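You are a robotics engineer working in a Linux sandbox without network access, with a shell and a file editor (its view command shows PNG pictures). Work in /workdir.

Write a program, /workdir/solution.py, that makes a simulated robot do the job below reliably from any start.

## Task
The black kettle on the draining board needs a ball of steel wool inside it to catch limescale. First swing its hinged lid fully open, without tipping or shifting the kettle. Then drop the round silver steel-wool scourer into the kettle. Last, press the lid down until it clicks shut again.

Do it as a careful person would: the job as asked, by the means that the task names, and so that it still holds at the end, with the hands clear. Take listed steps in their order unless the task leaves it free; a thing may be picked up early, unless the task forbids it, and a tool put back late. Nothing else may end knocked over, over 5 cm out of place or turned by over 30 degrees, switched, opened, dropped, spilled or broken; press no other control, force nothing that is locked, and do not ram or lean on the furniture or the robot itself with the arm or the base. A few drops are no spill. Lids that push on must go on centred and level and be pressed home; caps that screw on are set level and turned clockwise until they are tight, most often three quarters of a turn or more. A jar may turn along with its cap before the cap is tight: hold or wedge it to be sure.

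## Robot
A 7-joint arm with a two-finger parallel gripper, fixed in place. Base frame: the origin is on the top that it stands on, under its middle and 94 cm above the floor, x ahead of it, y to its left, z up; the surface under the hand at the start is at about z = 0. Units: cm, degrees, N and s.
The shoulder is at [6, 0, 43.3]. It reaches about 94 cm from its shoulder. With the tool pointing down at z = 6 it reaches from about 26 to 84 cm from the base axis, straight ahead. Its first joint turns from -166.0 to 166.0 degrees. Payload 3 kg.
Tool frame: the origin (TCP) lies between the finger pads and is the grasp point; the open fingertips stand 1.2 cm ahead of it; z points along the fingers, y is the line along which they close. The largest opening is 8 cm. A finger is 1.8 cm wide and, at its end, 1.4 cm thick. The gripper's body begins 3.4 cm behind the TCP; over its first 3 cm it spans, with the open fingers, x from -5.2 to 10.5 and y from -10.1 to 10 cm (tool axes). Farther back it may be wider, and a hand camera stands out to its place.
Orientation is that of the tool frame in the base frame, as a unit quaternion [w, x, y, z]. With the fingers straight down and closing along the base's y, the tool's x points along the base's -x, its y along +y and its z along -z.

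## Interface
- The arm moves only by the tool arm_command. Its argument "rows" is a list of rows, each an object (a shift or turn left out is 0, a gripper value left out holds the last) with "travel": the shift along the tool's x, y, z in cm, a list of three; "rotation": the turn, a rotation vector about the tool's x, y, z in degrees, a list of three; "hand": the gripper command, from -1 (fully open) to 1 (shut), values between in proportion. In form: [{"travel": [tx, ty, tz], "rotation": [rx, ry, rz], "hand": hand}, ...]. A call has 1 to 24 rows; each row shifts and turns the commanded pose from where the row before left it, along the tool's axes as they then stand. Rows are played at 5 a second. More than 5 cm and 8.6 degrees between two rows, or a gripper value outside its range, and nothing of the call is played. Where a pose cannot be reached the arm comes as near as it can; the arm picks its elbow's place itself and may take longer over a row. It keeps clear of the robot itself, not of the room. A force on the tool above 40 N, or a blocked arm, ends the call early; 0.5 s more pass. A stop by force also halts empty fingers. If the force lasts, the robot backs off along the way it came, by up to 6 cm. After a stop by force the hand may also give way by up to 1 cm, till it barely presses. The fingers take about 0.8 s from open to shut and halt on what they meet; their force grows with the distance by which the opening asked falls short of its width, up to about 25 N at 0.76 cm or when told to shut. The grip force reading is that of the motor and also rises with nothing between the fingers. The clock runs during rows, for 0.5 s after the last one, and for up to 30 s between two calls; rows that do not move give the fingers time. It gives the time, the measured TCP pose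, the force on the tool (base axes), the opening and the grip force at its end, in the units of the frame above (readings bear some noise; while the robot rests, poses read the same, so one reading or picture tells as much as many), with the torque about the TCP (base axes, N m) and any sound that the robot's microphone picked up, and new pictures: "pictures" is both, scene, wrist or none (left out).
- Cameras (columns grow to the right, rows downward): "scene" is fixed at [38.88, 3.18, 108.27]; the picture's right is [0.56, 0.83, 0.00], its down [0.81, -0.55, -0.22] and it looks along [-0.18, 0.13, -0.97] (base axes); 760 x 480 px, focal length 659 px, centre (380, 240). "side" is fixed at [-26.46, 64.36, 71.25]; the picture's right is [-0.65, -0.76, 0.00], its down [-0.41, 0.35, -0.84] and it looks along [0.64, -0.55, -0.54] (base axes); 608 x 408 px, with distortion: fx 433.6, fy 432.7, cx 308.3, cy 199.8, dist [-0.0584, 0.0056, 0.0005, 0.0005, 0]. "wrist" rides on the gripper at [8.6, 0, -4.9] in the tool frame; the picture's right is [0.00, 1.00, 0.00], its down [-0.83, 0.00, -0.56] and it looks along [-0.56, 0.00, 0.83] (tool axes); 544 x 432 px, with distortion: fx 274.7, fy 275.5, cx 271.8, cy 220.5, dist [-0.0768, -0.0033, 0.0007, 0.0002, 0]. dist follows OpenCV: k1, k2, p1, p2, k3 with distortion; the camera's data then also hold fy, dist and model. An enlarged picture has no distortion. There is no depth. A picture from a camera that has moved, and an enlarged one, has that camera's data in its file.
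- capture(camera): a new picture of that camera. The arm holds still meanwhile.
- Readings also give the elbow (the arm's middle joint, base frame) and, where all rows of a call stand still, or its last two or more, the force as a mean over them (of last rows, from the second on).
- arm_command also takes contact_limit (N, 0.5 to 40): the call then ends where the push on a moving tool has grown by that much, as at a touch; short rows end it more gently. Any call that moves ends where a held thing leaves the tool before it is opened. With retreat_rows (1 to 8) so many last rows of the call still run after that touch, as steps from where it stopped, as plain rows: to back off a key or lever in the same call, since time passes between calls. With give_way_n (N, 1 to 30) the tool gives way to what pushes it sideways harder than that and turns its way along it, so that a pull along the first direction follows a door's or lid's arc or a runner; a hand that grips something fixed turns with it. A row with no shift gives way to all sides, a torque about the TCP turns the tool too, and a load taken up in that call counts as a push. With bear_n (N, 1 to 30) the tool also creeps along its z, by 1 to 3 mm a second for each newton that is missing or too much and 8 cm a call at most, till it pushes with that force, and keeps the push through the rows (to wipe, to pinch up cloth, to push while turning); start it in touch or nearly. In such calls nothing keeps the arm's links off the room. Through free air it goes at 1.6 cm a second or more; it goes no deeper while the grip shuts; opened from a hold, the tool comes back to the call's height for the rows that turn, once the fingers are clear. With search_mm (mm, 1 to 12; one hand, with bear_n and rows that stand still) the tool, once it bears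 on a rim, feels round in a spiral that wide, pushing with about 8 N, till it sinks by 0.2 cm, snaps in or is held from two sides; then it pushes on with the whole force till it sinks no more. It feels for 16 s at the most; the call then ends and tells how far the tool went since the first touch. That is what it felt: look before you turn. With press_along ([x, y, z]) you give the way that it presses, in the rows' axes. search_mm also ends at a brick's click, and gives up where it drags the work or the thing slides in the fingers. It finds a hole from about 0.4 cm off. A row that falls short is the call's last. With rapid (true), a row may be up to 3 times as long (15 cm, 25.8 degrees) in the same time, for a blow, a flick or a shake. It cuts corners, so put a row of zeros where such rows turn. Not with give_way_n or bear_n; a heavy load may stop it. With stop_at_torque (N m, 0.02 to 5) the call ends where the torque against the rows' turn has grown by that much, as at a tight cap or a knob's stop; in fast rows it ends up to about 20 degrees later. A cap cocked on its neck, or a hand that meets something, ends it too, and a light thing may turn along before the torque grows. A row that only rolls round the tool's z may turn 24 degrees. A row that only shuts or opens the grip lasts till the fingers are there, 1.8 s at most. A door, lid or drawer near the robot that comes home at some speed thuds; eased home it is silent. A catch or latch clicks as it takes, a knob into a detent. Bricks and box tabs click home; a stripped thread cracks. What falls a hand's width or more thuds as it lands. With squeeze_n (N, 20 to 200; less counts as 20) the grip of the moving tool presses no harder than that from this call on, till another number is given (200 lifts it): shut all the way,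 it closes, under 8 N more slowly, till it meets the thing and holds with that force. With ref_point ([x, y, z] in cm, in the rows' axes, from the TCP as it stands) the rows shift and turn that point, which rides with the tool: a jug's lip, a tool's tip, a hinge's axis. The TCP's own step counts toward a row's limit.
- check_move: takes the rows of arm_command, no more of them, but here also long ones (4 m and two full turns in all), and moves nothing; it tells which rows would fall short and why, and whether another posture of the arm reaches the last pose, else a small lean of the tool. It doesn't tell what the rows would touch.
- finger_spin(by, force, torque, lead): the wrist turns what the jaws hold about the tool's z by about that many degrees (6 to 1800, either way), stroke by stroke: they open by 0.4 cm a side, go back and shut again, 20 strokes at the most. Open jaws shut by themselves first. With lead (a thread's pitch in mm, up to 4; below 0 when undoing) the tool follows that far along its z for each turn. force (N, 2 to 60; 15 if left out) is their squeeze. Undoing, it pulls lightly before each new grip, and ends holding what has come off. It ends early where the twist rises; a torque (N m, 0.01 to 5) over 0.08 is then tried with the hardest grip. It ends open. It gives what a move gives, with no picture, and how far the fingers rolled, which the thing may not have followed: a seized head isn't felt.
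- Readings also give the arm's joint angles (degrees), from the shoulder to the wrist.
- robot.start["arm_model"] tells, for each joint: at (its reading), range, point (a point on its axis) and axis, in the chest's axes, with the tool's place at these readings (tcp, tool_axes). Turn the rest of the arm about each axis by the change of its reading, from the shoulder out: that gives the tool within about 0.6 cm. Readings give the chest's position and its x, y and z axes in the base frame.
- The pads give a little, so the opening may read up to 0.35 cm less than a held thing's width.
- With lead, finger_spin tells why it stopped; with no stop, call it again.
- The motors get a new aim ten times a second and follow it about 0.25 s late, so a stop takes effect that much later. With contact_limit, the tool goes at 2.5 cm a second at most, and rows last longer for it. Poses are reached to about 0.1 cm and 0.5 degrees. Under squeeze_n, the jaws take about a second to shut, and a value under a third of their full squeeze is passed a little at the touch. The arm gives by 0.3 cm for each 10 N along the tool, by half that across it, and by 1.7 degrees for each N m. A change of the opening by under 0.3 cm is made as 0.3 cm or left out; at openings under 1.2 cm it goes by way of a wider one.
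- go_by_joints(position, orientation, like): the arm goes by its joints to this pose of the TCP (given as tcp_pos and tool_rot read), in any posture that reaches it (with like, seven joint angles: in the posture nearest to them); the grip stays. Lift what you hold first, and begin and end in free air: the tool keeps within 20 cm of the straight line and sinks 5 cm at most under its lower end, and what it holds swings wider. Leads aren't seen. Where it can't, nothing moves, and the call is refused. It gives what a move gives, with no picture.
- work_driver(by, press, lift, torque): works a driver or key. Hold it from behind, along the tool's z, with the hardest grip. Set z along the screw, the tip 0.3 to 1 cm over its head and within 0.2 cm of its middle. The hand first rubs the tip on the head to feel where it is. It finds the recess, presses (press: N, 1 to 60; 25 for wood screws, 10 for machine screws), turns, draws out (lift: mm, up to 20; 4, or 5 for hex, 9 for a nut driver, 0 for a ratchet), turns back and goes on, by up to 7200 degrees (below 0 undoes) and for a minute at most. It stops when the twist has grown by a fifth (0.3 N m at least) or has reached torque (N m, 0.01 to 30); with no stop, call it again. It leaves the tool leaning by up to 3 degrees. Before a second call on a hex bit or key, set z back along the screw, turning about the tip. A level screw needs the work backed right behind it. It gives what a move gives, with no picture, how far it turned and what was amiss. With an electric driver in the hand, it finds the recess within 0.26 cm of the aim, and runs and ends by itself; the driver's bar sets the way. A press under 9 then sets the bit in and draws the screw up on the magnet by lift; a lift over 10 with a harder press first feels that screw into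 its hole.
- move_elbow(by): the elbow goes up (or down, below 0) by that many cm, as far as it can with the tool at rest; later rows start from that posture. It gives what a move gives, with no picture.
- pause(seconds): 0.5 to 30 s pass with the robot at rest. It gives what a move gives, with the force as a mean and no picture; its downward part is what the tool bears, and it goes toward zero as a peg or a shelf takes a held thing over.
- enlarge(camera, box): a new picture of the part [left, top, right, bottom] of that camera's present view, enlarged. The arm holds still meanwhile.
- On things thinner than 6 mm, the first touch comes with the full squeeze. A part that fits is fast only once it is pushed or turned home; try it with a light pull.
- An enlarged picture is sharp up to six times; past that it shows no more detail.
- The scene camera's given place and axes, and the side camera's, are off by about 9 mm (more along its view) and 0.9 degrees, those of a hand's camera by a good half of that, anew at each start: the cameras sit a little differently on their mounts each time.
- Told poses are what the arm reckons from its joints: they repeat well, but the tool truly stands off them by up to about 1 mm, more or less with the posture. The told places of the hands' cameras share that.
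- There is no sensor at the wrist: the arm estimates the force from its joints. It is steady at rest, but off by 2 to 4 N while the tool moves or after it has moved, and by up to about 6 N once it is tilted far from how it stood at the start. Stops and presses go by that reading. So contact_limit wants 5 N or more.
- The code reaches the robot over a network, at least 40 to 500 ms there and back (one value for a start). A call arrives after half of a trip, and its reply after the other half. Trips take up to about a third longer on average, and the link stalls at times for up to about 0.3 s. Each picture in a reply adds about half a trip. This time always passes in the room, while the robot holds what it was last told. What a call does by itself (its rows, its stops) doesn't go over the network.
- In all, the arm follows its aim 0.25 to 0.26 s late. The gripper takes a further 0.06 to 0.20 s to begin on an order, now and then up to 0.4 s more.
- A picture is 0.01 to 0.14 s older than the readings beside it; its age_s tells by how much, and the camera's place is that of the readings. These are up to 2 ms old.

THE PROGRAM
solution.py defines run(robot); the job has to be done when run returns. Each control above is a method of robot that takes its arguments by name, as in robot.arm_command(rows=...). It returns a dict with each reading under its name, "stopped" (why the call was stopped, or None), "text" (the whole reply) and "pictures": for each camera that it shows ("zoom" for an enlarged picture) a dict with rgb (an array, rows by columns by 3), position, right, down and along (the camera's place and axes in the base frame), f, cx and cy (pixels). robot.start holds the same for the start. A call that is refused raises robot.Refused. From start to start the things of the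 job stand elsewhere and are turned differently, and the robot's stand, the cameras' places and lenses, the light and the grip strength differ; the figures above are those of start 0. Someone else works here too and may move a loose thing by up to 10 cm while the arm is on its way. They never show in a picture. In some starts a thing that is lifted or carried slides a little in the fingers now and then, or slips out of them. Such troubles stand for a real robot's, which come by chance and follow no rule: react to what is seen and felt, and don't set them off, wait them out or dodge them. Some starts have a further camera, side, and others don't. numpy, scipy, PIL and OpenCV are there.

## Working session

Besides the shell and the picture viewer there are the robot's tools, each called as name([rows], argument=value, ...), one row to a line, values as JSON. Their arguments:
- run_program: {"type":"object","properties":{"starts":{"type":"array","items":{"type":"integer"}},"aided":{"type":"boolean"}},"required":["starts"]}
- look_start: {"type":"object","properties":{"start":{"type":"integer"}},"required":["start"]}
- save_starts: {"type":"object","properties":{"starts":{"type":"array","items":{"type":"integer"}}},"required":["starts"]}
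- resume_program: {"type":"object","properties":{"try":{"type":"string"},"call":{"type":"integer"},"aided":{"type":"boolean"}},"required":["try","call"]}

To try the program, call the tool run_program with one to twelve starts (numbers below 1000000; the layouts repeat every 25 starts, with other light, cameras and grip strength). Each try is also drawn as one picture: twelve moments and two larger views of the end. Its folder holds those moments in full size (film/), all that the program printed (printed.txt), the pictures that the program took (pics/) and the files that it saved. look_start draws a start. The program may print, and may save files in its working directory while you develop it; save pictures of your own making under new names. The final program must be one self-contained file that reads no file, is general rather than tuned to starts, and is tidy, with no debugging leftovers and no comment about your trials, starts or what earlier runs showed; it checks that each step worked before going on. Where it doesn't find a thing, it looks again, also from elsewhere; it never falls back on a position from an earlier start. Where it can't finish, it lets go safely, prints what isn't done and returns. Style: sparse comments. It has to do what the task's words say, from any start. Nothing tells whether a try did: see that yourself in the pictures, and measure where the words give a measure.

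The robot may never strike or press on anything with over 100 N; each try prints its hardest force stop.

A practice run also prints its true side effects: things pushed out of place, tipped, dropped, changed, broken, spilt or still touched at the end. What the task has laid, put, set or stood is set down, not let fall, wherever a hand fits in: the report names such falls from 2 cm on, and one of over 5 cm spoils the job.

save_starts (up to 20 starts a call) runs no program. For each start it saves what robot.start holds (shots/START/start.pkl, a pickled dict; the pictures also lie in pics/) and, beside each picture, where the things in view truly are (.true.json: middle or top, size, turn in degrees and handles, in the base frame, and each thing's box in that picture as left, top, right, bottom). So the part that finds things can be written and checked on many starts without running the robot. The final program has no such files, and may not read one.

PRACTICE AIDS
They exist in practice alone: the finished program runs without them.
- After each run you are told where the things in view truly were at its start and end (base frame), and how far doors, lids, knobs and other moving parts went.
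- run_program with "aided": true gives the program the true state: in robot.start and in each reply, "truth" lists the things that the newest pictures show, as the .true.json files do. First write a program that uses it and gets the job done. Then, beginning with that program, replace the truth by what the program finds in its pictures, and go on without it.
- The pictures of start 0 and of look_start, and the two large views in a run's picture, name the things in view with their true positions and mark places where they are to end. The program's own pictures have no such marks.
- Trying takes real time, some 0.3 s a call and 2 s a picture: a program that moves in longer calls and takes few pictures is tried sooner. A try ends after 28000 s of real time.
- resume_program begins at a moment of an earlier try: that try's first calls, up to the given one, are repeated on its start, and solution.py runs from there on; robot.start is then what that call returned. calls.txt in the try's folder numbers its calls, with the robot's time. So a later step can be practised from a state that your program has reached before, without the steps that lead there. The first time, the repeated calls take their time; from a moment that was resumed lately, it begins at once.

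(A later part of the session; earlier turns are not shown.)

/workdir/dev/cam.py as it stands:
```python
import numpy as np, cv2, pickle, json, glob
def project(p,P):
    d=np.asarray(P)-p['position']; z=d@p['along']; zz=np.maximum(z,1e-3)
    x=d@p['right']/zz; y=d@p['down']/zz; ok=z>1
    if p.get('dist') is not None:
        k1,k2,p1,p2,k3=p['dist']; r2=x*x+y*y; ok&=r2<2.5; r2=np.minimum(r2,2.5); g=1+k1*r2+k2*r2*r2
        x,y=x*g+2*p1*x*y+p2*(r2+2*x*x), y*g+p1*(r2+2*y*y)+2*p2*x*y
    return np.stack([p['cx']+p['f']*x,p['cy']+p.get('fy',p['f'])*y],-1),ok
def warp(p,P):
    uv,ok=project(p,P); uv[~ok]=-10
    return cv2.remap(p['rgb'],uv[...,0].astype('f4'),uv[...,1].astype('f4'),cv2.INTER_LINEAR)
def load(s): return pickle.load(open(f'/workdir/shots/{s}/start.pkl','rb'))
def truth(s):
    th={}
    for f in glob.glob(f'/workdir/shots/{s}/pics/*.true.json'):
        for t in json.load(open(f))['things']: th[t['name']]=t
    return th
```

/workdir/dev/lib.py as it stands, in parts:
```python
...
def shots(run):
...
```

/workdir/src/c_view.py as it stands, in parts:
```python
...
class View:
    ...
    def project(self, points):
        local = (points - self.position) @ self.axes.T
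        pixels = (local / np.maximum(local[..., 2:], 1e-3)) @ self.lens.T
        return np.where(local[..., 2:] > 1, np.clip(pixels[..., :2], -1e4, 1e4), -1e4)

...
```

```bash
cd /workdir; cat src/e_kettle.py; ls dev runs; cat dev/mk.py dev/lib.py dev/sub.py dev/lg.sh dev/t_pick.py
```

```text
# ---------------------------------------------------------------- the kettle

BOTTLE_RADIUS, BOTTLE_HEIGHT = 4.2, 22.0
RIM_HEIGHT = 19.6
HINGE = np.array([6.15, 0.0, 19.9])
KNOB = np.array([-1.3, 0.0, 22.2])
OPEN, AJAR, RESTING = 82.0, 10.0, 4.0              # the lid: against its stop, nearly down, just above its catch
LID = np.array([5.85, 19.95, -4.25])               # radius, height, x of the straight front edge
LID_LAYERS = np.array([[5.2, 19.2, -3.7], [5.85, 19.8, -4.25], [5.75, 20.1, -4.2], [4.4, 20.5, -3.05]])
BODY = np.array([[7.85, 2.0], [5.9, 19.3]])       # radius and height at the foot and under the rim
MOUTH = np.array([[5.55, 19.6]])
SPOUT = np.array([[-4.5, 3.25, 19.6], [-5.3, 2.35, 19.6], [-6.8, 1.3, 19.6], [-7.5, 0.5, 19.6]])
HANDLE = np.array([[7.05, 17.85], [9.85, 18.15], [11.7, 17.1], [12.25, 15.45], [12.6, 6.6], [11.15, 4.7], [8.35, 3.9]])
HANDLE_RADIUS = 1.1


def ring(radius, height, angles):
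    """Points on a level circle, with their tangents and outward directions."""
    out = heading(np.array(angles, float))
    return radius * out + height * UP, np.cross(UP, out), out


def chain(corners, count):
    """Points and tangents along a line through the corners."""
    shares = (np.arange(count) + 0.5)[:, None] / count
    points = np.vstack([a + shares * (b - a) for a, b in zip(corners, corners[1:])])
    return points, np.repeat(unit(np.diff(corners, axis=0)), count, axis=0)


def edge_normals(sight, along, out):
    """Directions square to an edge and to the line of sight, on the side of `out`."""
    normals = unit(np.cross(along, sight))
    return normals * np.where((normals * out).sum(1, keepdims=True) < 0, -1, 1)


class Kettle:
    """Its own frame has x towards the handle and the origin under the middle of the lid."""

    def __init__(self, x, y, yaw, lid=0.0):
        self.origin, self.yaw, self.lid = np.array([x, y, 0.0]), yaw, lid
        self.axes = turn(yaw * UP)

    @property
    def state(self):
        return np.array([*self.origin[:2], self.yaw, self.lid])

    def with_lid(self, angle):
        return Kettle(*self.state[:3], float(np.clip(angle, 0, OPEN)))

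    def place(self, points):
        return self.origin + np.asarray(points) @ self.axes.T

    def knob(self, angle):
        return self.place(HINGE + turn([0, angle, 0]) @ (KNOB - HINGE))

    def distance(self, points):
        local = (points - self.origin) @ self.axes
        body = pillar_distance(local, np.zeros(2), np.interp(local[..., 2], [2, RIM_HEIGHT], [7.8, 6.1]), RIM_HEIGHT)
        on_lid = HINGE + (local - HINGE) @ turn([0, self.lid, 0])
        return np.minimum.reduce([
            body, box_distance(local, [0, -1.5, 2], [13.9, 1.5, 19.4]),
            box_distance(local, [-8.3, -2, 14], [0, 2, RIM_HEIGHT]),
            pillar_distance(local, 11 * heading(-62.0), 2.2, 3.2),
            np.maximum(pillar_distance(on_lid, np.zeros(2), LID[0], 20.7),
                       np.maximum(RIM_HEIGHT - on_lid[..., 2], LID[2] - on_lid[..., 0])),
            np.linalg.norm(on_lid - KNOB, axis=-1) - 1.2])

    def cover(self):
        """Balls that stand for it where it hides other things."""
        shape = np.vstack([balls([0, 0, 3], [0, 0, 9], 6.3, 3), balls([0, 0, 12], [0, 0, 17], 5.4, 3),
                           balls([11, 0, 5], [11, 0, 17], 2.0, 6), [[-6, 0, 18, 2.0]]])
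        lid = HINGE + turn([0, self.lid, 0]) @ (LID[1] * UP - HINGE)
        return self.place(np.vstack([shape[:, :3], lid])), np.r_[shape[:, 3], 4.5 if self.lid > 30 else 1.0]

    def lid_edge(self, eye):
        """Points, tangents and outward directions of the lid's edge. Once it is raised, its thickness shows."""
        swing, layers = turn([0, self.lid, 0]), []
        for radius, height, front in LID_LAYERS if self.lid > 30 else [LID]:
            reach = np.degrees(np.arccos(LID[2] / LID[0]))
            arc = ring(radius, height, np.linspace(-reach, reach, 48))
            ends = arc[0][[-1, 0]] * [0, 1, 1] + [front, 0, 0]
            layers.append([np.vstack(v) for v in zip(arc, chain(ends, 12) + (np.tile([-1.0, 0, 0], (12, 1)),))])
        points, along, out = (np.array(v) for v in zip(*layers))
        points, along, out = HINGE + (points - HINGE) @ swing.T, along[0] @ swing.T, out[0] @ swing.T
        outermost = (points * edge_normals(points.mean(0) - eye, along, out)).sum(-1).argmax(0)
        return points[outermost, np.arange(len(along))], along, out

    def parts(self, eye):
        """Points and outward normals of each part's edge, as seen from `eye`."""
        eye, sides = (eye - self.origin) @ self.axes, (-1, 1)
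        parts = {"lid": self.lid_edge(eye),
                 "foot": ring(*BODY[0], np.arange(0, 360, 10)),
                 "mouth": ring(*MOUTH[0], np.outer(sides, np.linspace(30, 125, 16)).ravel())}
        slope = (BODY[0, 0] - BODY[1, 0]) / (BODY[1, 1] - BODY[0, 1])
        spread = np.degrees(np.arccos(np.clip((BODY[0, 0] - slope * (eye[2] - BODY[0, 1])) / np.hypot(*eye[:2]), -1, 1)))
        flanks = []
        for side in sides:
            out = heading(bearing(eye) + side * spread)
            flanks.append(chain(BODY[:, :1] * out + BODY[:, 1:] * UP, 12) + (np.tile(out, (12, 1)),))
        parts["flank"] = [np.vstack(v) for v in zip(*flanks)]
        spout, along = chain(np.vstack([SPOUT, SPOUT[::-1] * [1, -1, 1]]), 3)
        parts["spout"] = spout, along, np.cross(along, UP)
        middle, along = chain(np.insert(HANDLE, 1, 0, axis=1), 4)
        across = unit(np.cross(along, middle - eye))
        offset = HANDLE_RADIUS * across
        parts["handle"] = np.vstack([middle + offset, middle - offset]), np.vstack([along] * 2), np.vstack([across, -across])
        return {name: (self.place(points), edge_normals(points - eye, along, out) @ self.axes.T)
                for name, (points, along, out) in parts.items()}

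    def outline(self, view):
        """All edge points with their normals, and which of them `view` should show as dark to bright."""
        parts = self.parts(view.position)
        pixels = {name: view.project(points) for name, (points, _) in parts.items()}
        rim = view.project(self.place(np.vstack([ring(*BODY[1], np.arange(0, 360, 15))[0], [-8.2, 0, RIM_HEIGHT]])))
        lid, dark = np.zeros((2,) + view.grey.shape, np.uint8)
        tube = pixels["handle"].reshape(2, -1, 2)
        hulls = [np.vstack([pixels["foot"], rim[:-1]]), rim, pixels["lid"]]
        for hull in hulls + [tube[:, k:k + 2].reshape(4, 2) for k in range(tube.shape[1] - 1)]:
            cv2.fillConvexPoly(dark, cv2.convexHull((hull * 8).astype(np.int32)), 1, shift=3)
        cv2.fillConvexPoly(lid, cv2.convexHull((pixels["lid"] * 8).astype(np.int32)), 1, shift=3)
        shown = []
        for name, (points, normals) in parts.items():
            cover = lid if name in ("mouth", "spout") else dark
            free = sample(cover, view.project(points + 0.35 * normals)) == 0
            if name == "mouth":
                free &= self.lid > 30
            shown.append(free)
        return *(np.vstack(v) for v in zip(*parts.values())), np.concatenate(shown)

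    def points(self, view):
        return np.vstack([points for points, _ in self.parts(view.position).values()])


def match_kettle(views, kettles, half):
    """Slides each of the kettles over a square and returns those that suit the views best, the best first."""
    shifts, matches = grid(np.zeros(3), half, 0.7).reshape(-1, 1, 3), []
    for kettle in kettles:
        scores = 0
        for view in views:
            points, normals, shown = kettle.outline(view)
            strength, seen = contrast(view, points[shown] + shifts, normals[shown], 0.6)
            scores = scores + (strength - 0.35 * seen).sum(1)
        matches.append((scores.max(), Kettle(*kettle.state + np.r_[shifts[np.argmax(scores), 0, :2], 0, 0])))
    return [kettle for _, kettle in sorted(matches, key=lambda match: -match[0])]


def fit_kettle(views, kettle, mount, free_mount, free_lid, reaches=(12, 8, 5, 3, 2.5, 2.5)):
    """Fits the kettle's outline to the edges in hand camera views.

    Returns the kettle, the camera's mount and the share of the outline that lies on an edge in each view.
    """
    start = np.r_[kettle.state, mount]
    sigma = np.r_[5, 5, 20, 10 * free_lid, np.array([0.4, 0.4, 0.6, 0.5, 0.5, 0.5]) * free_mount]
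    free, values = np.flatnonzero(sigma), start.copy()
    zooms = [max(1.0, 22 / np.linalg.norm(view.position - kettle.place(RIM_HEIGHT * UP))) for view in views]
    for reach in reaches:
        found, visible = [], []
        for view, zoom in zip(views, zooms):
            points, normals, shown = Kettle(*values[:4]).outline(view.remount(values[4:]))
            edges, outward, good, seen = edges_near(view, points, normals, round(2 * reach * zoom) / 2)
            found.append((view, edges, outward / zoom, good & shown))
            visible.append(max((seen & shown).sum(), 25))

        def misses(trial):
            model = Kettle(*trial[:4])
            return [((view.remount(trial[4:]).project(model.points(view)) - edges) * outward).sum(1)[use]
                    for view, edges, outward, use in found]

        miss = np.concatenate(misses(values))
        jac = np.stack([(np.concatenate(misses(values + 0.01 * np.eye(10)[k])) - miss) / 0.01 for k in free], 1)
        step, prior = np.zeros(len(free)), 1 / sigma[free] ** 2
        for _ in range(5):
            weights = 0.3 / (1 + ((miss + jac @ step) / (0.25 * reach)) ** 2) ** 2
            step = -np.linalg.solve(jac.T * weights @ jac + np.diag(prior),
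                                    jac.T @ (weights * miss) + prior * (values - start)[free])
        values[free] += step
    shares = np.array([(abs(miss) < 1.2).sum() for miss in misses(values)]) / visible
    for view in views:
        view.remount(mount)
    return Kettle(*values[:4]), values[4:], shares
dev:
base.py
cam.py
devkit.py
e1.py
e2.py
e3.py
e4.py
e5.py
gather.py
lg.sh
lib.py
mk.py
mont.py
ov.py
room.py
sub.py
t_box.py
t_cal.py
t_coarse.py
t_diag.py
t_diag2.py
t_far.py
t_fine.py
t_fit.py
t_ik.py
t_lidcal.py
t_open.py
t_pick.py
t_plan.py
t_plate.py
t_route.py
t_s.py
t_s9.py
t_s9b.py
t_sc.py
t_self.py
t_shape.py
t_wall.py
x1.py

runs:
003_start2
004_start2
005_start2
006_start22
006_start9
007_start22
008_start22
008_start6
008_start9
009_start25
009_start28
009_start32
009_start35
009_start38
009_start41
009_start42
009_start43
009_start44
009_start49
010_start11
011_start0
011_start3
011_start6
011_start9
012_start105
012_start109
012_start113
012_start119
012_start121
012_start122
013_start109
013_start110
013_start114
013_start117
013_start122
013_start124
014_start109
import sys,glob,re
src=''.join(open(f).read().rstrip('\n')+'\n\n' for f in sorted(glob.glob('/workdir/src/[a-x]_*.py'))).rstrip()+'\n'
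if sys.argv[1:]==['final']:
    src=''.join(l for l in src.splitlines(True) if '# DEV' not in l)
else:
    src=''.join(l.replace('print(','DEV.log(') if '# DEV' in l else l for l in src.splitlines(True))
    src+=open('/workdir/dev/devkit.py').read()+''.join(open(f).read() for f in sys.argv[1:])
compile(src,'solution.py','exec')
open('/workdir/solution.py','w').write(src)
import sys,glob; sys.path.insert(0,'/workdir/dev')
from cam import load,truth,pickle; from mont import mont
for f in sorted(glob.glob('/workdir/src/[a-x]_*.py')): exec(compile(open(f).read(),f,'exec'))
STARTS=[s for s in range(25) if s!=12]
WALL={**{s:(-45,45) for s in (0,2,3,4,5,7,11,14,18,10,15,24,9)},6:(45,45),**{s:(0,45) for s in (1,8,13,16,19)},**{s:(0,40) for s in (17,20,23)},21:(-90,45),22:(-90,45)}
def start_views(s,cams=('scene','wrist','side')):
    d=load(s); K=Kinematics(d); c,r=K.body(np.array([d['joint angles']]),8)
    return [View(d['pictures'][k],(c[0],r) if k!='wrist' else (c[0][:8],r[:8]),k=='wrist') for k in cams]
RUNS=sorted(glob.glob('/workdir/runs/00[89]_*/shots.pkl'))
def load_run(f):
    d=pickle.load(open(f,'rb')); s=int(f.split('start')[1].split('/')[0]); K=Kinematics(d['start']); out=[]
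    def mk(cam,pic,rd,tag):
        c,r=K.body(np.array([rd['joint angles']]),rd['gripper_width']); n=8 if cam=='wrist' else len(r)
        v=View(pic,(c[0,:n],r[:n]),cam=='wrist'); v.tag=tag; v.cam=cam; v.reading=rd; return v
    out=[mk(k,p,d['start'],'start') for k,p in d['start']['pictures'].items()]
    out+=[mk(x['cam'],x['pic'],x['reading'],x['tag']) for x in d['shots']]
    T=dict(truth(s%25)); T.update(d['shots'][-1]['truth'])
    return s,out,T,K
def true_kettle(T):
    L=T['kettle lid']; c=np.array(L['centre']); v=(np.array(L['pivot'])-c)+(np.array(T['kettle']['handles'][0])-np.array(L['handles'][0]))
    c=c-0.3*unit(v*[1,1,0]); return Kettle(c[0],c[1],float(bearing(v)))
def shots(run):
    d=pickle.load(open(f'/workdir/runs/{run}/shots.pkl','rb')); K=Kinematics(d['start']); out=[]
    mount=d['shots'][-1]['mount']
    for i,x in enumerate(d['shots']):
        rd=x['reading']; c,r=K.body(np.array([rd['joint angles']]),rd['gripper_width']); n=8 if x['cam']=='wrist' else len(r)
        v=View(x['pic'],(c[0,:n],r[:n]),x['cam']=='wrist').remount(mount); v.i=i; v.run=run; v.cam=x['cam']; v.reading=rd; v.T=x['truth']; v.mount=mount; v.load=x['load']; v.known=x['kettle']
        if x['load']:
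            p,a=pose_of(rd); v.hide(p+np.outer([-2,0,2],a[:,0]),np.full(3,2.0))
        out.append(v)
    return out
def draw_fit(v,k,size=450,span=17):
    pts,nor,shown=k.outline(v); e,o,good,seen=edges_near(v,pts,nor,2.5); P=v.project(pts)
    c=v.project(k.place([2,0,19])); r=v.f*span/np.linalg.norm(v.position-k.place([0,0,19])); Z=size/(2*r)
    M=np.array([[Z,0,size/2-Z*c[0]],[0,Z,size/2-Z*c[1]]]); g=(255*(v.rgb/255.)**0.6).astype(np.uint8); im=cv2.warpAffine(g,M,(size,size),flags=cv2.INTER_CUBIC)
    for p,q,gd,sn,sh,oo in zip(P,e,good,seen,shown,o):
        if sh and sn:
            ok=gd and abs((p-q)@oo)<1.2
            cv2.circle(im,tuple(int(t) for t in M@np.r_[p,1]),2,(0,255,0) if ok else (255,255,0) if gd else (255,0,0),-1)
    cv2.putText(im,f'{v.run} {v.i}',(5,15),0,0.5,(0,0,255)); return im
def true_kettle(T):
    if 'kettle lid' in T and T['kettle lid'].get('now',0)<5:
        L=T['kettle lid']; c=np.array(L['centre']); v=(np.array(L['pivot'])-c)+(np.array(T['kettle']['handles'][0])-np.array(L['handles'][0]))
        c=c-0.3*unit(v*[1,1,0]); return Kettle(c[0],c[1],float(bearing(v)))
    yaw=float(T['kettle']['yaw']); p=np.array(T['kettle lid']['pivot'])-6.15*heading(yaw)
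    return Kettle(p[0],p[1],yaw,max(0.0,float(T['kettle lid'].get('now',0))))
def sub(f,*pairs):
    f='/workdir/src/'+f; s=open(f).read()
    for a,b in zip(pairs[::2],pairs[1::2]):
        assert s.count(a)==1,(f,a,s.count(a)); s=s.replace(a,b)
    open(f,'w').write(s)
def between(f,a,b):
    s=open('/workdir/src/'+f).read(); i=s.index(a); return s[i:s.index(b,i)]
#!/bin/bash
grep -vE "^(tcp_pos|tool_rot|contact_f|wrist_t|gripper_w|grip_f|elbow|chest)" /workdir/runs/$1/log.txt | sed -E 's/np.float64//g; s/array//g; s/ +/ /g; s/[()]//g' | cut -c1-${2:-190}
import os; os.environ['OMP_NUM_THREADS']='1'; os.environ['OPENBLAS_NUM_THREADS']='1'
from t_plan import *
from multiprocessing import Pool
def cases(n=6):
    out=[]
    for s in STARTS:
        P,room,k,sc,q=setup(s); rng=np.random.default_rng(s); nrm,d=room.walls[0]; got=[sc]
        while len(got)<n+1:
            p=sc+heading(rng.uniform(0,360))*rng.uniform(6,10)
            if not(4.5<d-p@nrm<55) or k.distance(p[None])[0]<5 or box_distance(p+7*UP,*Room.PLATE)<4.5 or any(np.linalg.norm((p-b)[:2])<8 for b in room.bottles): continue
            got.append(p)
        out+=[(s,p) for p in got]
    return out
def prep(s,p):
    P,room,k,sc,q=setup(s); room.kettle=k.with_lid(82)
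    room.walls=room.walls[:1]+[(b,max(d,p@b+23)) for b,d in room.walls[1:]]
    v=P.viewpoints(q,p,30,18); return P,room,(v[0] if v else q),len(v)
def one(c):
    s,p=c; P,room,q,nv=prep(s,p); t=time.time()
    for tier,f in enumerate(Room.MARGINS):
        room.fittings,room.margin=f; plans=plan_pick(P,q,p)
        for x,post in plans[:5]:
            if P.route(q,post,8) is not None:
                g=[e[3] for e in P.leaders if np.allclose(e[1][:-1],x)][0]; return s,p,tier,g,x,nv,time.time()-t
    return s,p,-1,max(e[3] for e in P.leaders),None,nv,time.time()-t
if __name__=='__main__':
    C=cases()
    if sys.argv[1:]: C=[c for c in pickle.load(open('/tmp/hard.pkl','rb'))]
    R=Pool(2).map(one,C,1); hard=[]
    for s,p,tier,g,x,nv,t in R:
        if tier or g<1.6 or not nv or sys.argv[1:]:
            P,room,k,sc,q=setup(s); hard.append((s,p))
            print(s,p[:2].round(1),'wall',round(room.walls[0][1]-p@room.walls[0][0],1),'r',round(np.hypot(p[0]-6,p[1])),'plate',box_distance(p+7*UP,*Room.PLATE).round(),'kettle',k.distance(p[None])[0].round(),'bottle',[round(np.linalg.norm((p-b)[:2])) for b in room.bottles],'| tier',tier,round(g,1),'views',nv,'' if x is None else x.round().astype(int))
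    print(len(R),'fails',sum(r[2]<0 for r in R),'time',np.mean([r[-1] for r in R]).round(1))
    if not sys.argv[1:]: pickle.dump(hard,open('/tmp/hard.pkl','wb'))
```

```bash
cd /workdir; cat dev/devkit.py dev/t_plan.py dev/t_self.py dev/x1.py dev/t_far.py; nproc; dev/lg.sh 013_start124; dev/lg.sh 013_start109
```

```text
import pickle, time, sys
class Dev:
    T={}; shots=[]; lines=[]; aided=False
    def log(s,*a): s.lines.append(' '.join(str(x) for x in a))
    def things(s,r):
        t=r.get('truth') or []
        if isinstance(t,dict): t=t.get('things',t)
        s.T.update({x['name']:x for x in t})
    def begin(s,robot): s.things(robot.start); s.robot=robot
    def gap(s,planner,values): return [round(float(e[3]),1) for e in planner.leaders if np.allclose(e[1][:-1],values)][0]
    def shot(s,arm,cam,r):
        s.things(r); k=arm.planner.room.kettle; s.log('  shot',len(s.shots),cam,arm.reading['clock']) if 0 else None
        s.shots.append(dict(tag=len(s.lines),cam=cam,pic=r['pictures'][cam],reading={k:v for k,v in arm.reading.items() if k not in('pictures','truth')},truth=dict(s.T),mount=arm.mount,load=arm.load,kettle=None if k is None else k.state))
    def truth(s,n): return f"{s.T.get(n,{}).get('centre')} #{len(s.shots)-1}"
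    def kettle_error(s,k):
        if 'kettle lid' not in s.T or 'kettle' not in s.T: return f'#{len(s.shots)-1}'
        return f"err {((k.place(HINGE)-s.T['kettle lid']['pivot'])@k.axes)[:2].round(2)} {wrap(k.yaw-s.T['kettle']['yaw']):.1f} lid {s.T['kettle lid']['now']} #{len(s.shots)-1}"
    def end(s,job):
        s.log('cpu',round(time.process_time()),'clock',job.arm.reading['clock'],'pictures',len(s.shots))
        open('log.txt','w').write('\n'.join(s.lines)+'\n')
        pickle.dump(dict(start=dict(s.robot.start),shots=s.shots),open('shots.pkl','wb'))
DEV=Dev()
from lib import *
import time
TT={s:truth(s) for s in STARTS}
for f in RUNS:
    d=pickle.load(open(f,'rb')); s=int(f.split('start')[1].split('/')[0]); TT[s%25].update(d['shots'][-1]['truth'])
def setup(s):
    T=TT[s]; d=load(s); K=Kinematics(d); room=Room(); n=heading(float(WALL[s][0])); a=np.cross(UP,n); k=true_kettle(T); sc=np.array(T['steel scourer']['centre']); q=np.array(d['joint angles'])
    c,r=K.body(q[None],8)
    room.walls=[(n,WALL[s][1]-0.3)]+[(b,max(25,(c[0]@b+r).max()+3.5,k.origin@b+22,sc@b+22)) for b in (a,-a)]
    room.fittings,room.margin=Room.MARGINS[int(__import__("os").environ.get("FIT",0))]; room.kettle=k; room.bottles=[np.array(T[n]['centre']) for n in T if n=='washing-up liquid bottle']
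    return Planner(K,room),room,k,sc,q
if __name__=='__main__':
  for s in ([int(a) for a in sys.argv[1:]] or STARTS):
    P,room,k,sc,q=setup(s); t=time.time(); o=[]
    def step(name,plans,fmt,load=0):
        global q
        for i,(x,post) in enumerate(plans):
            g=[e[3] for e in P.leaders if np.allclose(e[1][:-1],x)][0]
            r=P.route(q,post,8,load)
            if r is not None: o.append(f'{name} r{len(r)} {fmt(x)} g{g:.1f} q5 {post[4]:.0f}'+(f' #{i}' if i else '')); q=post; return
        o.append(f'{name} FAIL{len(plans)}')
    lean=lambda R:round(float(np.degrees(np.arccos(min(1,-R[2,2])))))
    step('open',plan_swing(P,q,0,82),lambda g:g.round().astype(int))
    room.kettle=Kettle(*k.state[:3],82); q=q.copy()
    v=P.viewpoints(q,k.place([-1,0,10]),32,0)
    if v:
        q=v[0]; p,R=P.kinematics.forward(q[None])[:2]; o.append(f'top {((p[0]+R[0]@CAMERA_AT-k.origin)@k.axes).round()}')
    else: o.append('top FAIL')
    step('pick',plan_pick(P,q,sc),lambda g:g.round().astype(int))
    step('drop',plan_drop(P,q),lambda g:g.round().astype(int),4.2)
    room.kettle=k
    step('press',plan_press(P,q),lambda g:g.round().astype(int))
    print(s,' | '.join(o),f't{time.time()-t:.1f}',flush=True)
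from lib import *
d=pickle.load(open('/workdir/runs/013_start109/shots.pkl','rb')); K=Kinematics(d['start'])
def own(q,op=4):
    c,r=K.body(np.array([q],float),op); c=c[0]; n=FINGERS+len(HAND)
    G={'base':pillar_distance(c,np.array([4.,0]),9,36)-r,'sh-':np.linalg.norm(c-c[-1],axis=1)-r-7,'sh+':np.linalg.norm(c-c[-2],axis=1)-r-7,'up':np.linalg.norm(c-c[-3],axis=1)-r-6.5}
    return {k:(round(float(g[:n+6].min()),1),int(g[:n+6].argmin()-n)) for k,g in G.items()}, round(float((45-c@heading(-45.)-r).min()),1)
print(K.points.round(1),K.axes.round(2),K.zero)
for q in ([53.1,-22.4,-118,163.3,-69.3,20.8,55.9],[84,-16,-146,163,-62,10,52],[6,-36,-60,169,-45,46,43],[17,-32,-74,166,-38,34,44],[-6,14,-31,165,49,8,-30],[46,-3,-7,171,9,-6,-8],[8,-6,40,168,45,2,-35],[-19,-23,-56,170,-18,17,-12],[12,-12,39,166,-18,40,-39],[-120,-17,44,171,52,26,-105],[-115,-18,36,171,54,27,-108],[-77,-67,89,161,89,66,-69],[-80,-71,90,158,86,72,-67]): print(q,own(q))
path=pick_path(np.array([27.43,-24.07,1.8]),*np.array([-55.5,-3.2,3.7,0.,32.9,-10.6,-2.5,17.9,-7.5]))
q=q0=np.array([[-9.,-55,-60,159,-40,79,24]])
for p,a in path: q=K.solve(q,p[None],a[None],3); print(p.round(1),q.round(),own(q[0]))
q=q0
for (p0,a0),(p,a) in zip(path,path[1:]):
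    for t in np.linspace(0,1,20): q=K.solve(q,(p0+t*(p-p0))[None],(a0@turn(t*turn_of(a0.T@a)))[None],1)
    print('fine',p.round(1),q.round(),own(q[0]))

def run(robot):
    arm=Arm(robot,Room()) if 'arm_model' in robot.start else None
    print([k for k in robot.start if k not in('pictures','truth')])
    top,*_,near,grasp=pick_path(np.array([27.41,-24.07,1.8]),*np.array([-54.1,-0.3,-0.9,-0.5,31.7,1.2,5.4,6.,1.9]))
    p=pose_of(robot.start)
    rows=rows_along(*p,[near,top],1.5,6)
    r=robot.check_move(rows=rows[:24]); print({k:v for k,v in r.items()})
    r=robot.check_move(rows=rows[:3]); print({k:v for k,v in r.items()})
    r=robot.arm_command(rows=rows[:24]); print(len(rows),{k:v for k,v in r.items() if k!='text'}); print(r['text'][:500])
from t_plan import *
for s in STARTS:
    P,room,k,sc,q=setup(s); c,r=P.kinematics.body(q[None],8); room.kettle=k.with_lid(82)
    room.walls=room.walls[:1]+[(b,max(21,(c[0]@b+r).max(),k.origin@b+20)+3) for b,d in room.walls[1:]]
    over=max(sc@b-d for b,d in room.walls[1:])
    if over<-12: continue
    o=[]
    for a in ((30,18),(45,45)):
        v=P.viewpoints(q,sc,*a)
        if v: p,R=P.kinematics.forward(v[0][None])[:2]; cam=p[0]+R[0]@CAMERA_AT; o.append((len(v),round(np.linalg.norm(cam-sc)),round(np.degrees(np.arccos(unit(cam-sc)[2])))))
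        else: o.append(None)
    print(s,round(over),o)
rows=[]
for f in RUNS:
    s,V,T,K=load_run(f); sc=np.array(T['steel scourer']['centre']); k=true_kettle(T)
    for v in V:
        if v.on_hand and sample(v.without(*k.cover()).mask,v.project(sc+ring(5,0,range(0,360,30))[0])).min()>0.9:
            c,m,t=fit_scourer([v],sc,4); d=v.position-sc; rows.append((round(np.linalg.norm(d)),round(np.degrees(np.arccos(unit(d)[2]))),round(float(m),2),round(t,3),round(float(np.linalg.norm(c-sc)),1)))
print(sorted(r for r in rows if r[0]>44))
2
walls [45.0, 23.0, 7, 135.0, 20.0, 0, -135.0, 39.1, 15, -45.0, 45.1, 59]
limits [45, 25.0, 135, 25.0, -135, 40.7, -45, 45.1]
search kettle [[ 2. , -26.5, 0. ], [88.3, 71. , 0. ], [-46.7, 61. , 0. ]]
limits [45, 25.0, 135, 25.0, -135, 40.7, -45, 45.1]
kettle fit [ 0.92 -26.51 227.11 0. ] [ 0.38 -0.29 -0.34 0.29 -0.29 -0.04] [0.76 0.8 0.76 0.79] err [-0.01 0.04] 0.1 lid -0.0 #6
limits [45, 25.0, 135, 25.0, -135, 40.7, -45, 45.1]
walls [45.0, 24.1, 10, 135.0, 36.0, 1, -135.0, 45.5, 13, -45.0, 44.3, 192]
limits [45, 24.0, -135, 41.1, -45, 44.3]
== opening the lid 13.7
plan plan_swing [ -0.3 18.7 -67.8 0.5 0.6] [-90. -29. -17. 166. 1. 58. 29.] 2.7 1.5, 1.2
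in place [-0.01 -0.02 -0.08 0. ] [0.77] err [0.02 0.03] 0.0 lid -0.0 #7
in place [0.01 0. 0.05 0. ] [0.74] err [0.01 0.04] 0.1 lid -0.0 #8
knob 2.27 [-3.1 0.1 0. ] [-86. -16. -20. 170. 5. 42. 25.]
 arc 2.27 [-0.2 2.2 5.8] [-0.08 0. 0.12] [-89. -15. -22. 157. 0. 50. 24.]
in place [-0.05 -0.05 -0.49 -0.04] [0.93] err [ 0.08 -0.01] -0.4 lid 81.9 #9
inside [-0.2 -0.7 6.5] -0.43 0.004 [33.2, 20.5, 1.8] #9
== dropping the scourer in 37.7
search scourer [[33.8, 20.2, 0. ], [32.3, 8.2, 0. ], [-22.5, 27. , 0. ]]
scourer [32.3 9.39 1.8 ] 0.36 0.031 [33.2, 20.5, 1.8] #10
search scourer [[32.3, 9. , 0. ], [-1.5, 56.2, 0. ], [85.5, 68.2, 0. ]]
scourer [32.35 9.2 1.8 ] 0.36 0.038 [33.2, 20.5, 1.8] #11
search scourer [[84.8, 68.2, 0. ]]
search scourer []
search scourer [[50.3, 30.8, 0. ]]
search scourer []
search scourer [[33., 9., 0.], [33.8, 20.2, 0. ], [86.3, 67.5, 0. ]]
scourer [32.66 17.52 1.8 ] -0.05 0.076 [33.2, 20.5, 1.8] #18
search scourer [[33.8, 20.2, 0. ], [86.3, 67.5, 0. ], [51.8, 32.2, 0. ]]
scourer [32.31 9.3 1.8 ] 0.35 0.03 [33.2, 20.5, 1.8] #19
 NO ROUTE [ -43. -36. -11. 171. 6. 64. -173.] [154. -16. -3. 127. 4. 83. 9.]
search scourer [[86.3, 67.5, 0. ], [51.8, 32.2, 0. ], [ -9. , -27.8, 0. ]]
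search scourer [[51.8, 32.2, 0. ], [ -9. , -27.8, 0. ], [-1.5, 57. , 0. ]]
cpu 24 clock 95.4 pictures 22
walls [44.5, 24.7, 2, 134.5, 20.0, 0, -135.5, 24.7, 17, -45.5, 46.3, 42]
limits [44, 25.6, 134, 25.0, -136, 30.0, -45, 46.3]
search kettle [[ 4.5, -30.2, 0. ], [28.2, 28.5, 0. ], [50.7, 12.2, 0. ]]
limits [44, 25.6, 134, 25.0, -136, 30.0, -45, 46.3]
kettle fit [ 3.13 -30.96 241.76 0. ] [ 0.34 -0.48 -0.34 -0.41 -0.57 -0.11] [0.74 0.84 0.82 0.83] err [-0.03 0.01] -0.2 lid -0.0 #7
limits [44, 25.6, 134, 25.0, -136, 31.5, -45, 46.3]
walls [44.8, 20.3, 24, 134.8, 21.0, 1, -135.2, 40.6, 5, -45.2, 45.1, 422]
limits [45, 24.6, -135, 42.6, -45, 45.1]
== opening the lid 25.6
plan plan_swing [ 0.1 8.9 -66.2 0.3 0.9] [-81. -27. -17. 165. -5. 49. 26.] 2.7 1.5, 1.2
in place [0.01 0.04 0.05 0. ] [0.8] err [-0.06 0.01] -0.2 lid -0.0 #8
in place [ 0.01 -0.01 0.06 0. ] [0.77] err [-0.06 0.03] -0.1 lid -0.0 #9
knob 2.28 [0.2 0.1 1.2] [-77. -14. -21. 169. -3. 32. 23.]
 arc 2.3 [0.6 3.6 6.4] [ 0.03 -0.05 0.16] [-77. -6. -25. 148. 2. 53. 15.]
in place [0.01 0.02 0.16 0.11] [0.95] err [-0.03 -0.05] 0.0 lid 82.0 #10
inside [-0.8 -0.4 6.5] -0.43 0.011 [27.8, -29.1, 1.8] #10
== dropping the scourer in 51.0
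search scourer [[ 27.7, -30. , 0. ], [31.5, 0. , 0. ], [36.7, 15. , 0. ]]
scourer [ 28.21 -29.31 1.8 ] 0.54 0.143 [27.8, -29.1, 1.8] #11
limits [45, 24.6, -135, 42.6, -45, 45.1]
scourer [ 27.87 -29.21 1.8 ] 0.6 0.16 [27.8, -29.1, 1.8] #12
limits [45, 24.6, -135, 42.6, -45, 45.1]
scourer [ 28.03 -29.29 1.8 ] 0.52 0.142 [27.8, -29.1, 1.8] #12
bottles [[31. , -1.3, 0. ], 1.17] [31.7, 0.3, 10.2] #12
plan plan_pick [-39.2 -19.9 5.9 -0.7 36.4 -8.8 -8.3 5.9 -1.6] [ -4. -81. -67. 158. -74. 77. 16.] 1.6 1.5, 1.2
 NO ROUTE [ -64. -41. -1. 170. -6. 54. -152.] [ -4. -81. -67. 158. -74. 77. 16.]
plan plan_pick [-42.9 -18.8 4. -0.7 35.4 -11.5 -11.7 -0.3 15.3] [ -8. -77. -70. 161. -92. 74. 26.] 1.5 1.5, 1.2
 NO ROUTE [ -64. -41. -1. 170. -6. 54. -152.] [ -8. -77. -70. 161. -92. 74. 26.]
plan plan_pick [-36.2 -20.7 -14. -0.7 34.7 -2.4 -0.2 -11. -22.3] [-17. -62. -75. 165. -17. 46. -37.] 1.2 1.5, 1.2
scourer [ 28.3 -29.34 1.8 ] 0.41 0.149 [27.8, -29.1, 1.8] #13
scourer [ 28.03 -29.29 1.8 ] 0.58 0.152 [27.8, -29.1, 1.8] #14
scourer [ 27.65 -28.87 1.8 ] 0.59 0.156 [27.8, -29.1, 1.8] #15
grasp 4.42 [ 26.98 -28.6 2.87] [ 77. -54. -151. 155. -4. -28. -48.]
plan plan_drop [-178.2 -1.5 -8.7 27.4] [ -76. -43. -14. 165. -20. 62. -140.] 3.5 1.5, 1.2
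 STOP/HEARD the held thing left the tool; the commanded pose is now the measured one thud [22.66, -25.07, 38.83] [1.8, -1.4, -0.2] 0.0
 TRAVEL FAILED clock: 127.0
mean force: [1.87, -1.34, -0.22]
joint angles: [-31.5, -42.0, -46.3, 158.8, 13.6, 68.3, -43.1]
in place [ 0. 0.01 -0.02 0.08] [0.93] err [-0.04 -0.05] 0.0 lid 82.0 #16
inside [ 0.3 -0.6 6.5] -0.43 0.01 [27.4, -24.1, 1.8] #16
search scourer [[ 27.7, -24. , 0. ], [-78. , -27.8, 0. ]]
scourer [ 27.51 -24.08 1.8 ] 0.6 0.129 [27.4, -24.1, 1.8] #20
limits [45, 25.6, -135, 42.6, -45, 45.1]
scourer [ 27.33 -24.07 1.8 ] 0.6 0.122 [27.4, -24.1, 1.8] #21
limits [45, 25.5, -135, 42.6, -45, 45.1]
scourer [ 27.43 -24.07 1.8 ] 0.6 0.117 [27.4, -24.1, 1.8] #21
bottles [[33.4, 0.9, 0. ], 0.4] [31.7, 0.3, 10.2] #21
plan plan_pick [-55.5 -3.2 3.7 0. 32.9 -10.6 -2.5 17.9 -7.5] [ -9. -55. -60. 159. -40. 79. 24.] 2.7 1.5, 1.2
scourer [ 27.48 -24.14 1.8 ] 0.6 0.145 [27.4, -24.1, 1.8] #22
scourer [ 27.55 -24.09 1.8 ] 0.6 0.14 [27.4, -24.1, 1.8] #23
 STOP/HEARD stopped in row 6: the arm was blocked; the commanded pose is now the measured one None [26.69, -23.95, 9.91] [1.2, -1.2, 0.8] 7.99
search scourer [[ 27.7, -24. , 0. ]]
scourer [ 27.48 -24.06 1.8 ] 0.6 0.124 [27.4, -24.1, 1.8] #27
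limits [45, 25.6, -135, 42.6, -45, 45.1]
scourer [ 27.33 -24.06 1.8 ] 0.6 0.119 [27.4, -24.1, 1.8] #28
limits [45, 25.5, -135, 42.6, -45, 45.1]
scourer [ 27.41 -24.07 1.8 ] 0.6 0.117 [27.4, -24.1, 1.8] #28
bottles [[33.4, 0.9, 0. ], 0.61] [31.7, 0.3, 10.2] #28
plan plan_pick [-54.1 -0.3 -0.9 -0.5 31.7 1.2 5.4 6. 1.9] [ 6. -50. -52. 166. -40. 64. 46.] 2.5 1.5, 1.2
scourer [ 27.52 -24.14 1.8 ] 0.6 0.124 [27.4, -24.1, 1.8] #29
scourer [ 27.5 -24.14 1.8 ] 0.6 0.138 [27.4, -24.1, 1.8] #30
scourer [ 27.41 -24.07 1.8 ] 0.6 0.149 [27.4, -24.1, 1.8] #31
grasp 4.58 [ 27.08 -23.61 2.07] [ 70. -52. -144. 146. -112. 29. 83.]
plan plan_drop [180. 2. -3. 26.5] [ -78. -43. -16. 165. -14. 61. -144.] 3.4 1.5, 1.2
 REFUSED [ 17. -32. -74. 166. -38. 34. 44.] it found no way there; nothing moved
plan plan_drop [-180. 1. -9.9 26.8] [ -78. -40. -12. 163. -18. 64. -140.] 3.3 1.5, 1.2
 STOP/HEARD None click [31.57, -20.6, 24.12] [1.1, -0.3, 0.4] 4.01
in place [-0.04 -0.08 0.03 0.08] [0.64] err [ 0.05 -0.04] 0.0 lid 82.0 #32
 STOP/HEARD None thud [3.5, -30.37, 26.73] [1.3, 0.2, 0.7] 7.97
in place [ 0.03 0.06 -0.07 0.03] [0.96] err [-0.02 -0.05] -0.0 lid 82.0 #33
inside [0.7 2.6 6.5] 0.48 0.162 [5.4, -33.1, 5.9] #33
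== pressing the lid shut 227.2
plan plan_swing [ 0.3 10.3 -65.8 0.8 0.6] [-101. -13. -1. 143. 5. 65. 14.] 2.7 1.5, 1.2
in place [-0.01 -0.04 0.1 -0.57] [0.79] err [ 0.03 -0.03] 0.1 lid 82.0 #34
in place [ 0.05 0.05 -0.05 0.25] [0.9] err [-0.04 -0.02] 0.0 lid 82.0 #35
knob 2.28 [ 0.6 -0.3 0.1] [-100. -6. -2. 148. 6. 53. 12.]
 arc 2.28 [-0.5 -1.7 0.7] [-0.05 -0.09 -0.02] [-99. -13. 4. 167. 9. 35. 15.]
plan plan_press [-97.2 4.8 -0.8] [-84. -34. -12. 167. -7. 51. 8.] 4.6 1.5, 1.2
in place [ 0.01 0.03 -0.19 0. ] [0.71] err [0.02 0.01] -0.2 lid 2.9 #36
 press [-0.08 0.11 0.62] [0.8 0. 0.5]
 press [-0.07 0.09 0.35] [ 0.3 -0.4 1.4]
 press [-0.06 0.12 0.3 ] [-0.3 1.7 8.1]
 press [-0.03 0.15 0.25] [ 1.4 5.8 17.4]
 STOP/HEARD None click [3.8, -29.64, 23.92] [2.6, 10.2, 18.8] 0.0
 press [0.01 0.21 0.02] [ 2.6 10.2 18.8]
cpu 52 clock 262.6 pictures 37
```

```bash
cd /workdir/dev; cat mont.py; python3 -c "
from lib import *
V=shots('013_start124')
ims=[]
for i in (3,10,11,18,19,2):
    v=V[i]; im=v.rgb.copy()
    p=v.project(np.array([33.2,20.5,1.8])); cv2.circle(im,tuple(int(t) for t in p),25,(255,0,0),1); cv2.putText(im,f'{i} {v.cam} {v.position.round()}',(5,15),0,0.5,(255,0,0)); ims.append(cv2.resize(im,(544,432)))
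cv2.imwrite('/tmp/a.png',np.vstack([np.hstack(ims[:3]),np.hstack(ims[3:])])[:,:,::-1])
"
```

```text
import sys
from PIL import Image
def mont(files,out,cols,scale=1.0):
    ims=[Image.open(f).convert('RGB') if isinstance(f,str) else Image.fromarray(f) for f in files]
    w=int(max(i.width for i in ims)*scale);h=int(max(i.height for i in ims)*scale)
    W=Image.new('RGB',(w*cols,h*((len(ims)+cols-1)//cols)))
    for k,i in enumerate(ims): W.paste(i.resize((int(i.width*scale),int(i.height*scale)),Image.LANCZOS),(w*(k%cols),h*(k//cols)))
    W.save(out)
if __name__=='__main__': mont(sys.argv[4:],sys.argv[1],int(sys.argv[2]),float(sys.argv[3]))
```

View /tmp/a.png

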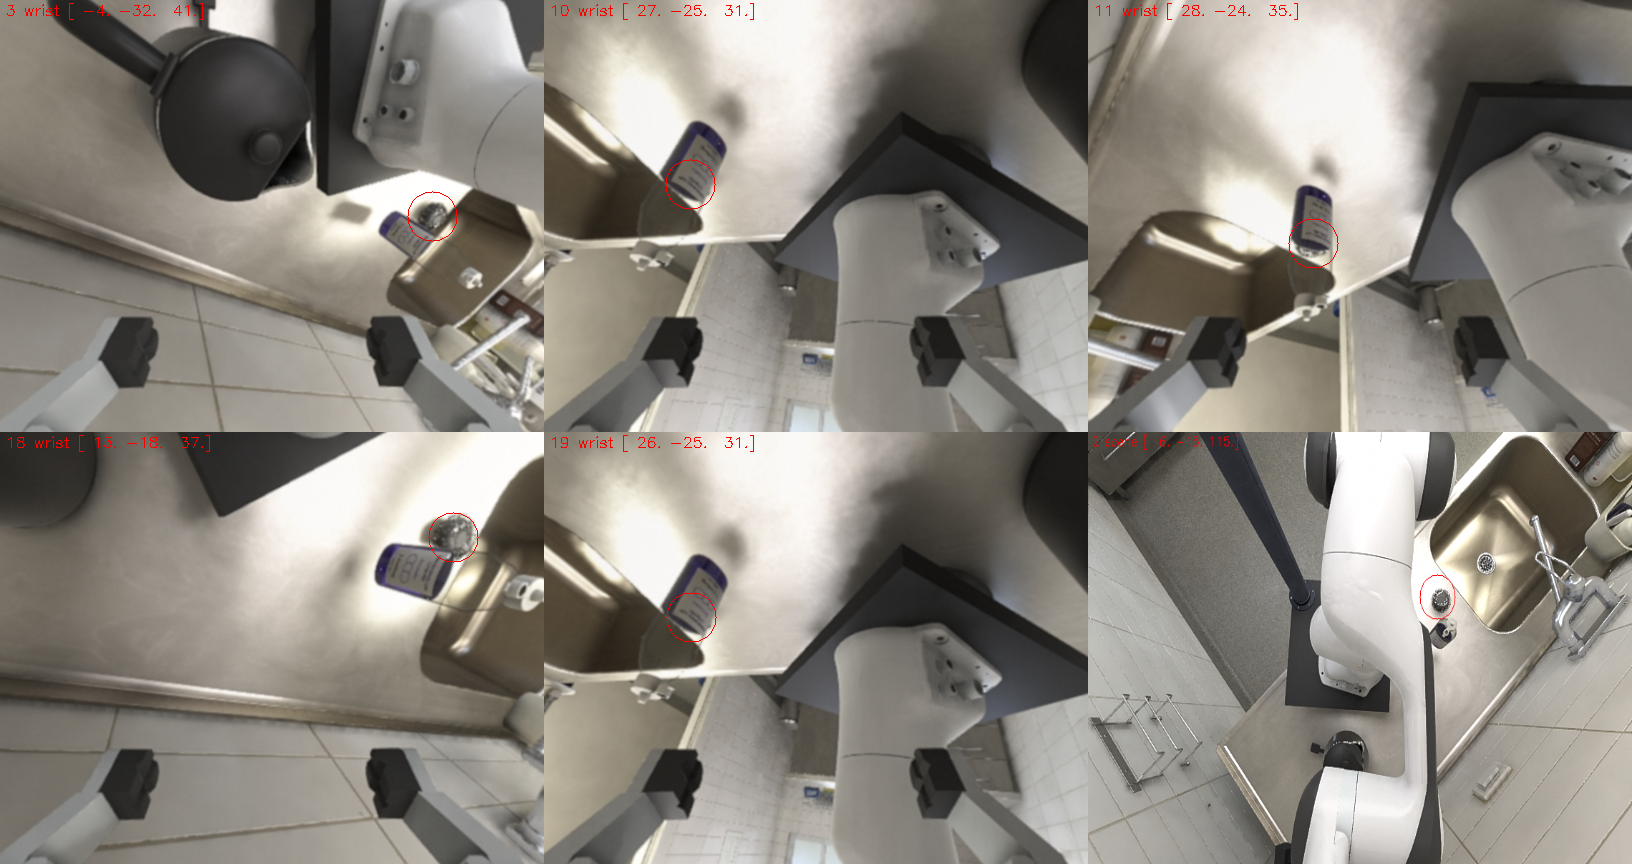

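```bash
cd /workdir; grep -hE "TRAVEL FAILED|REFUSED|NO ROUTE|^joint angles" runs/01[23]_*/log.txt | cut -c1-220; grep -c "" runs/01[23]_*/log.txt; cat runs/014_start109/printed.txt | cut -c1-900; grep go_by runs/013_start110/calls.txt | head -5; head -20 runs/013_start110/calls.txt | cut -c1-200
```

```text
  TRAVEL FAILED clock: 27.8
joint angles: [-124.6, -39.9, 41.6, 169.7, 47.7, 50.7, -108.5]
  NO ROUTE [ -64.  -41.   -1.  170.   -6.   54. -152.] [ -4. -81. -67. 158. -74.  77.  16.]
  NO ROUTE [ -64.  -41.   -1.  170.   -6.   54. -152.] [ -8. -77. -70. 161. -92.  74.  26.]
  TRAVEL FAILED clock: 127.0
joint angles: [-31.5, -42.0, -46.3, 158.8, 13.6, 68.3, -43.1]
  REFUSED [ 17. -32. -74. 166. -38.  34.  44.] it found no way there; nothing moved
  NO ROUTE [ -76.  -47.    2.  169.  -11.   54. -131.] [  70.  -49.   12.  162.  -19.   66. -154.]
  NO ROUTE [ -76.  -47.    2.  169.  -11.   54. -131.] [ 63. -56.   4. 163.  -7.  65.  68.]
  NO ROUTE [ -76.  -47.    2.  169.  -11.   54. -131.] [ 57. -51.  14. 161. -15.  86.  23.]
  NO ROUTE [ -76.  -47.    2.  169.  -11.   54. -131.] [ 80. -28.   8. 152. -10.  84.  41.]
  NO ROUTE [ -76.  -47.    2.  169.  -11.   54. -131.] [ 63. -45.   7. 152. -12.  76.  33.]
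  NO ROUTE [ -43.  -36.  -11.  171.    6.   64. -173.] [154. -16.  -3. 127.   4.  83.   9.]
runs/012_start105/log.txt:49
runs/012_start109/log.txt:24
runs/012_start113/log.txt:45
runs/012_start119/log.txt:47
runs/012_start121/log.txt:69
runs/012_start122/log.txt:28
runs/013_start109/log.txt:95
runs/013_start110/log.txt:48
runs/013_start114/log.txt:48
runs/013_start117/log.txt:60
runs/013_start122/log.txt:54
runs/013_start124/log.txt:33
['stopped', 'text', 'clock', 'tcp_pos', 'tool_rot', 'contact_force', 'mean force', 'wrist_torque', 'gripper_width', 'grip_force', 'joint angles', 'elbow', "joints allow a turn about the tool's z of", 'chest position', 'chest axes', 'stops so far', 'arm_model']
{'stopped': None, 'text': "would fall short: row 10 (row 10: the arm would meet the robot's body; short by 1.0 cm and 0.0 degrees; another posture of the arm reaches the last pose)", 'would fall short': "row 10 (row 10: the arm would meet the robot's body; short by 1.0 cm and 0.0 degrees; another posture of the arm reaches the last pose)", 'pictures': {}}
{'stopped': None, 'text': 'every row is in reach', 'every row is in reach': '', 'pictures': {}}
21 {'stopped': None, 'clock': 201.8, 'tcp_pos': [27.39, -22.08, 15.1], 'tool_rot': [-0.011, 0.455, 0.89, 0.012], 'contact_force': [0.6, 0.0, 0.8], 'wrist_torque': [0.04, -0.04, -0.08], 'gripper_width': 4.01, 'grip_force': 22.0, 'joint angles': [53.1, -22.4, -118.0, 163.3, -69.3, 20.8, 55.9], 'elbow': [2.4, -16.9, 71.0], 'out of reach, approached as far as the arm can': "row 10 (row 10: the arm would meet the robot's body; short by 1.0 cm and 0.0 degrees)", "joints allow a turn about the tool's z of": [100.0, -270.0], 'chest position': [-0.01, 0.0, 43.3], 'chest axes': [[1.0, 0.0, 0.0], [0.0, 1.0, 0.0], [0.0, 0.0, 1.0]], 'stops so far': 1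, 'pictures': {}}
clock: 201.8
tcp_pos: [27.39, -22.08, 15.1]
tool_rot: [-0.011, 0.455, 0.89, 0.012]
contact_force: [0.6, 0.0, 0.8]
wrist_torque: [0.04, -0.04, -0.08]
gripper_width: 4.01
grip_force: 22.0
joint angles: [53.1, -22.4, -118.0, 163.3, -69.3, 20.8, 55.9]
elbow: [2.4, -16.9, 71.0]
out of reach, approached as far as the arm can: row 10 (row 10: the arm would meet the robot's body; short by 1.0 cm and 0.0 degrees)
joints allow a turn about the tool's z of: [100.0, -270.0]
chest position: [-0.01, 0.0, 43.3
6 7.8 s go_by_joints
7 9.6 s go_by_joints
9 12.7 s go_by_joints
11 15.4 s go_by_joints
12 18.6 s go_by_joints
1 1.1 s arm_command
2 1.6 s capture
3 3.3 s arm_command
4 3.8 s capture
5 4.4 s capture
6 7.8 s go_by_joints
7 9.6 s go_by_joints
8 10.0 s capture
9 12.7 s go_by_joints
10 13.1 s capture
11 15.4 s go_by_joints
12 18.6 s go_by_joints
13 19.1 s capture
14 21.8 s go_by_joints
15 22.2 s capture
16 25.9 s arm_command
17 31.5 s go_by_joints
18 33.5 s go_by_joints
19 33.9 s capture
20 36.9 s arm_command
```

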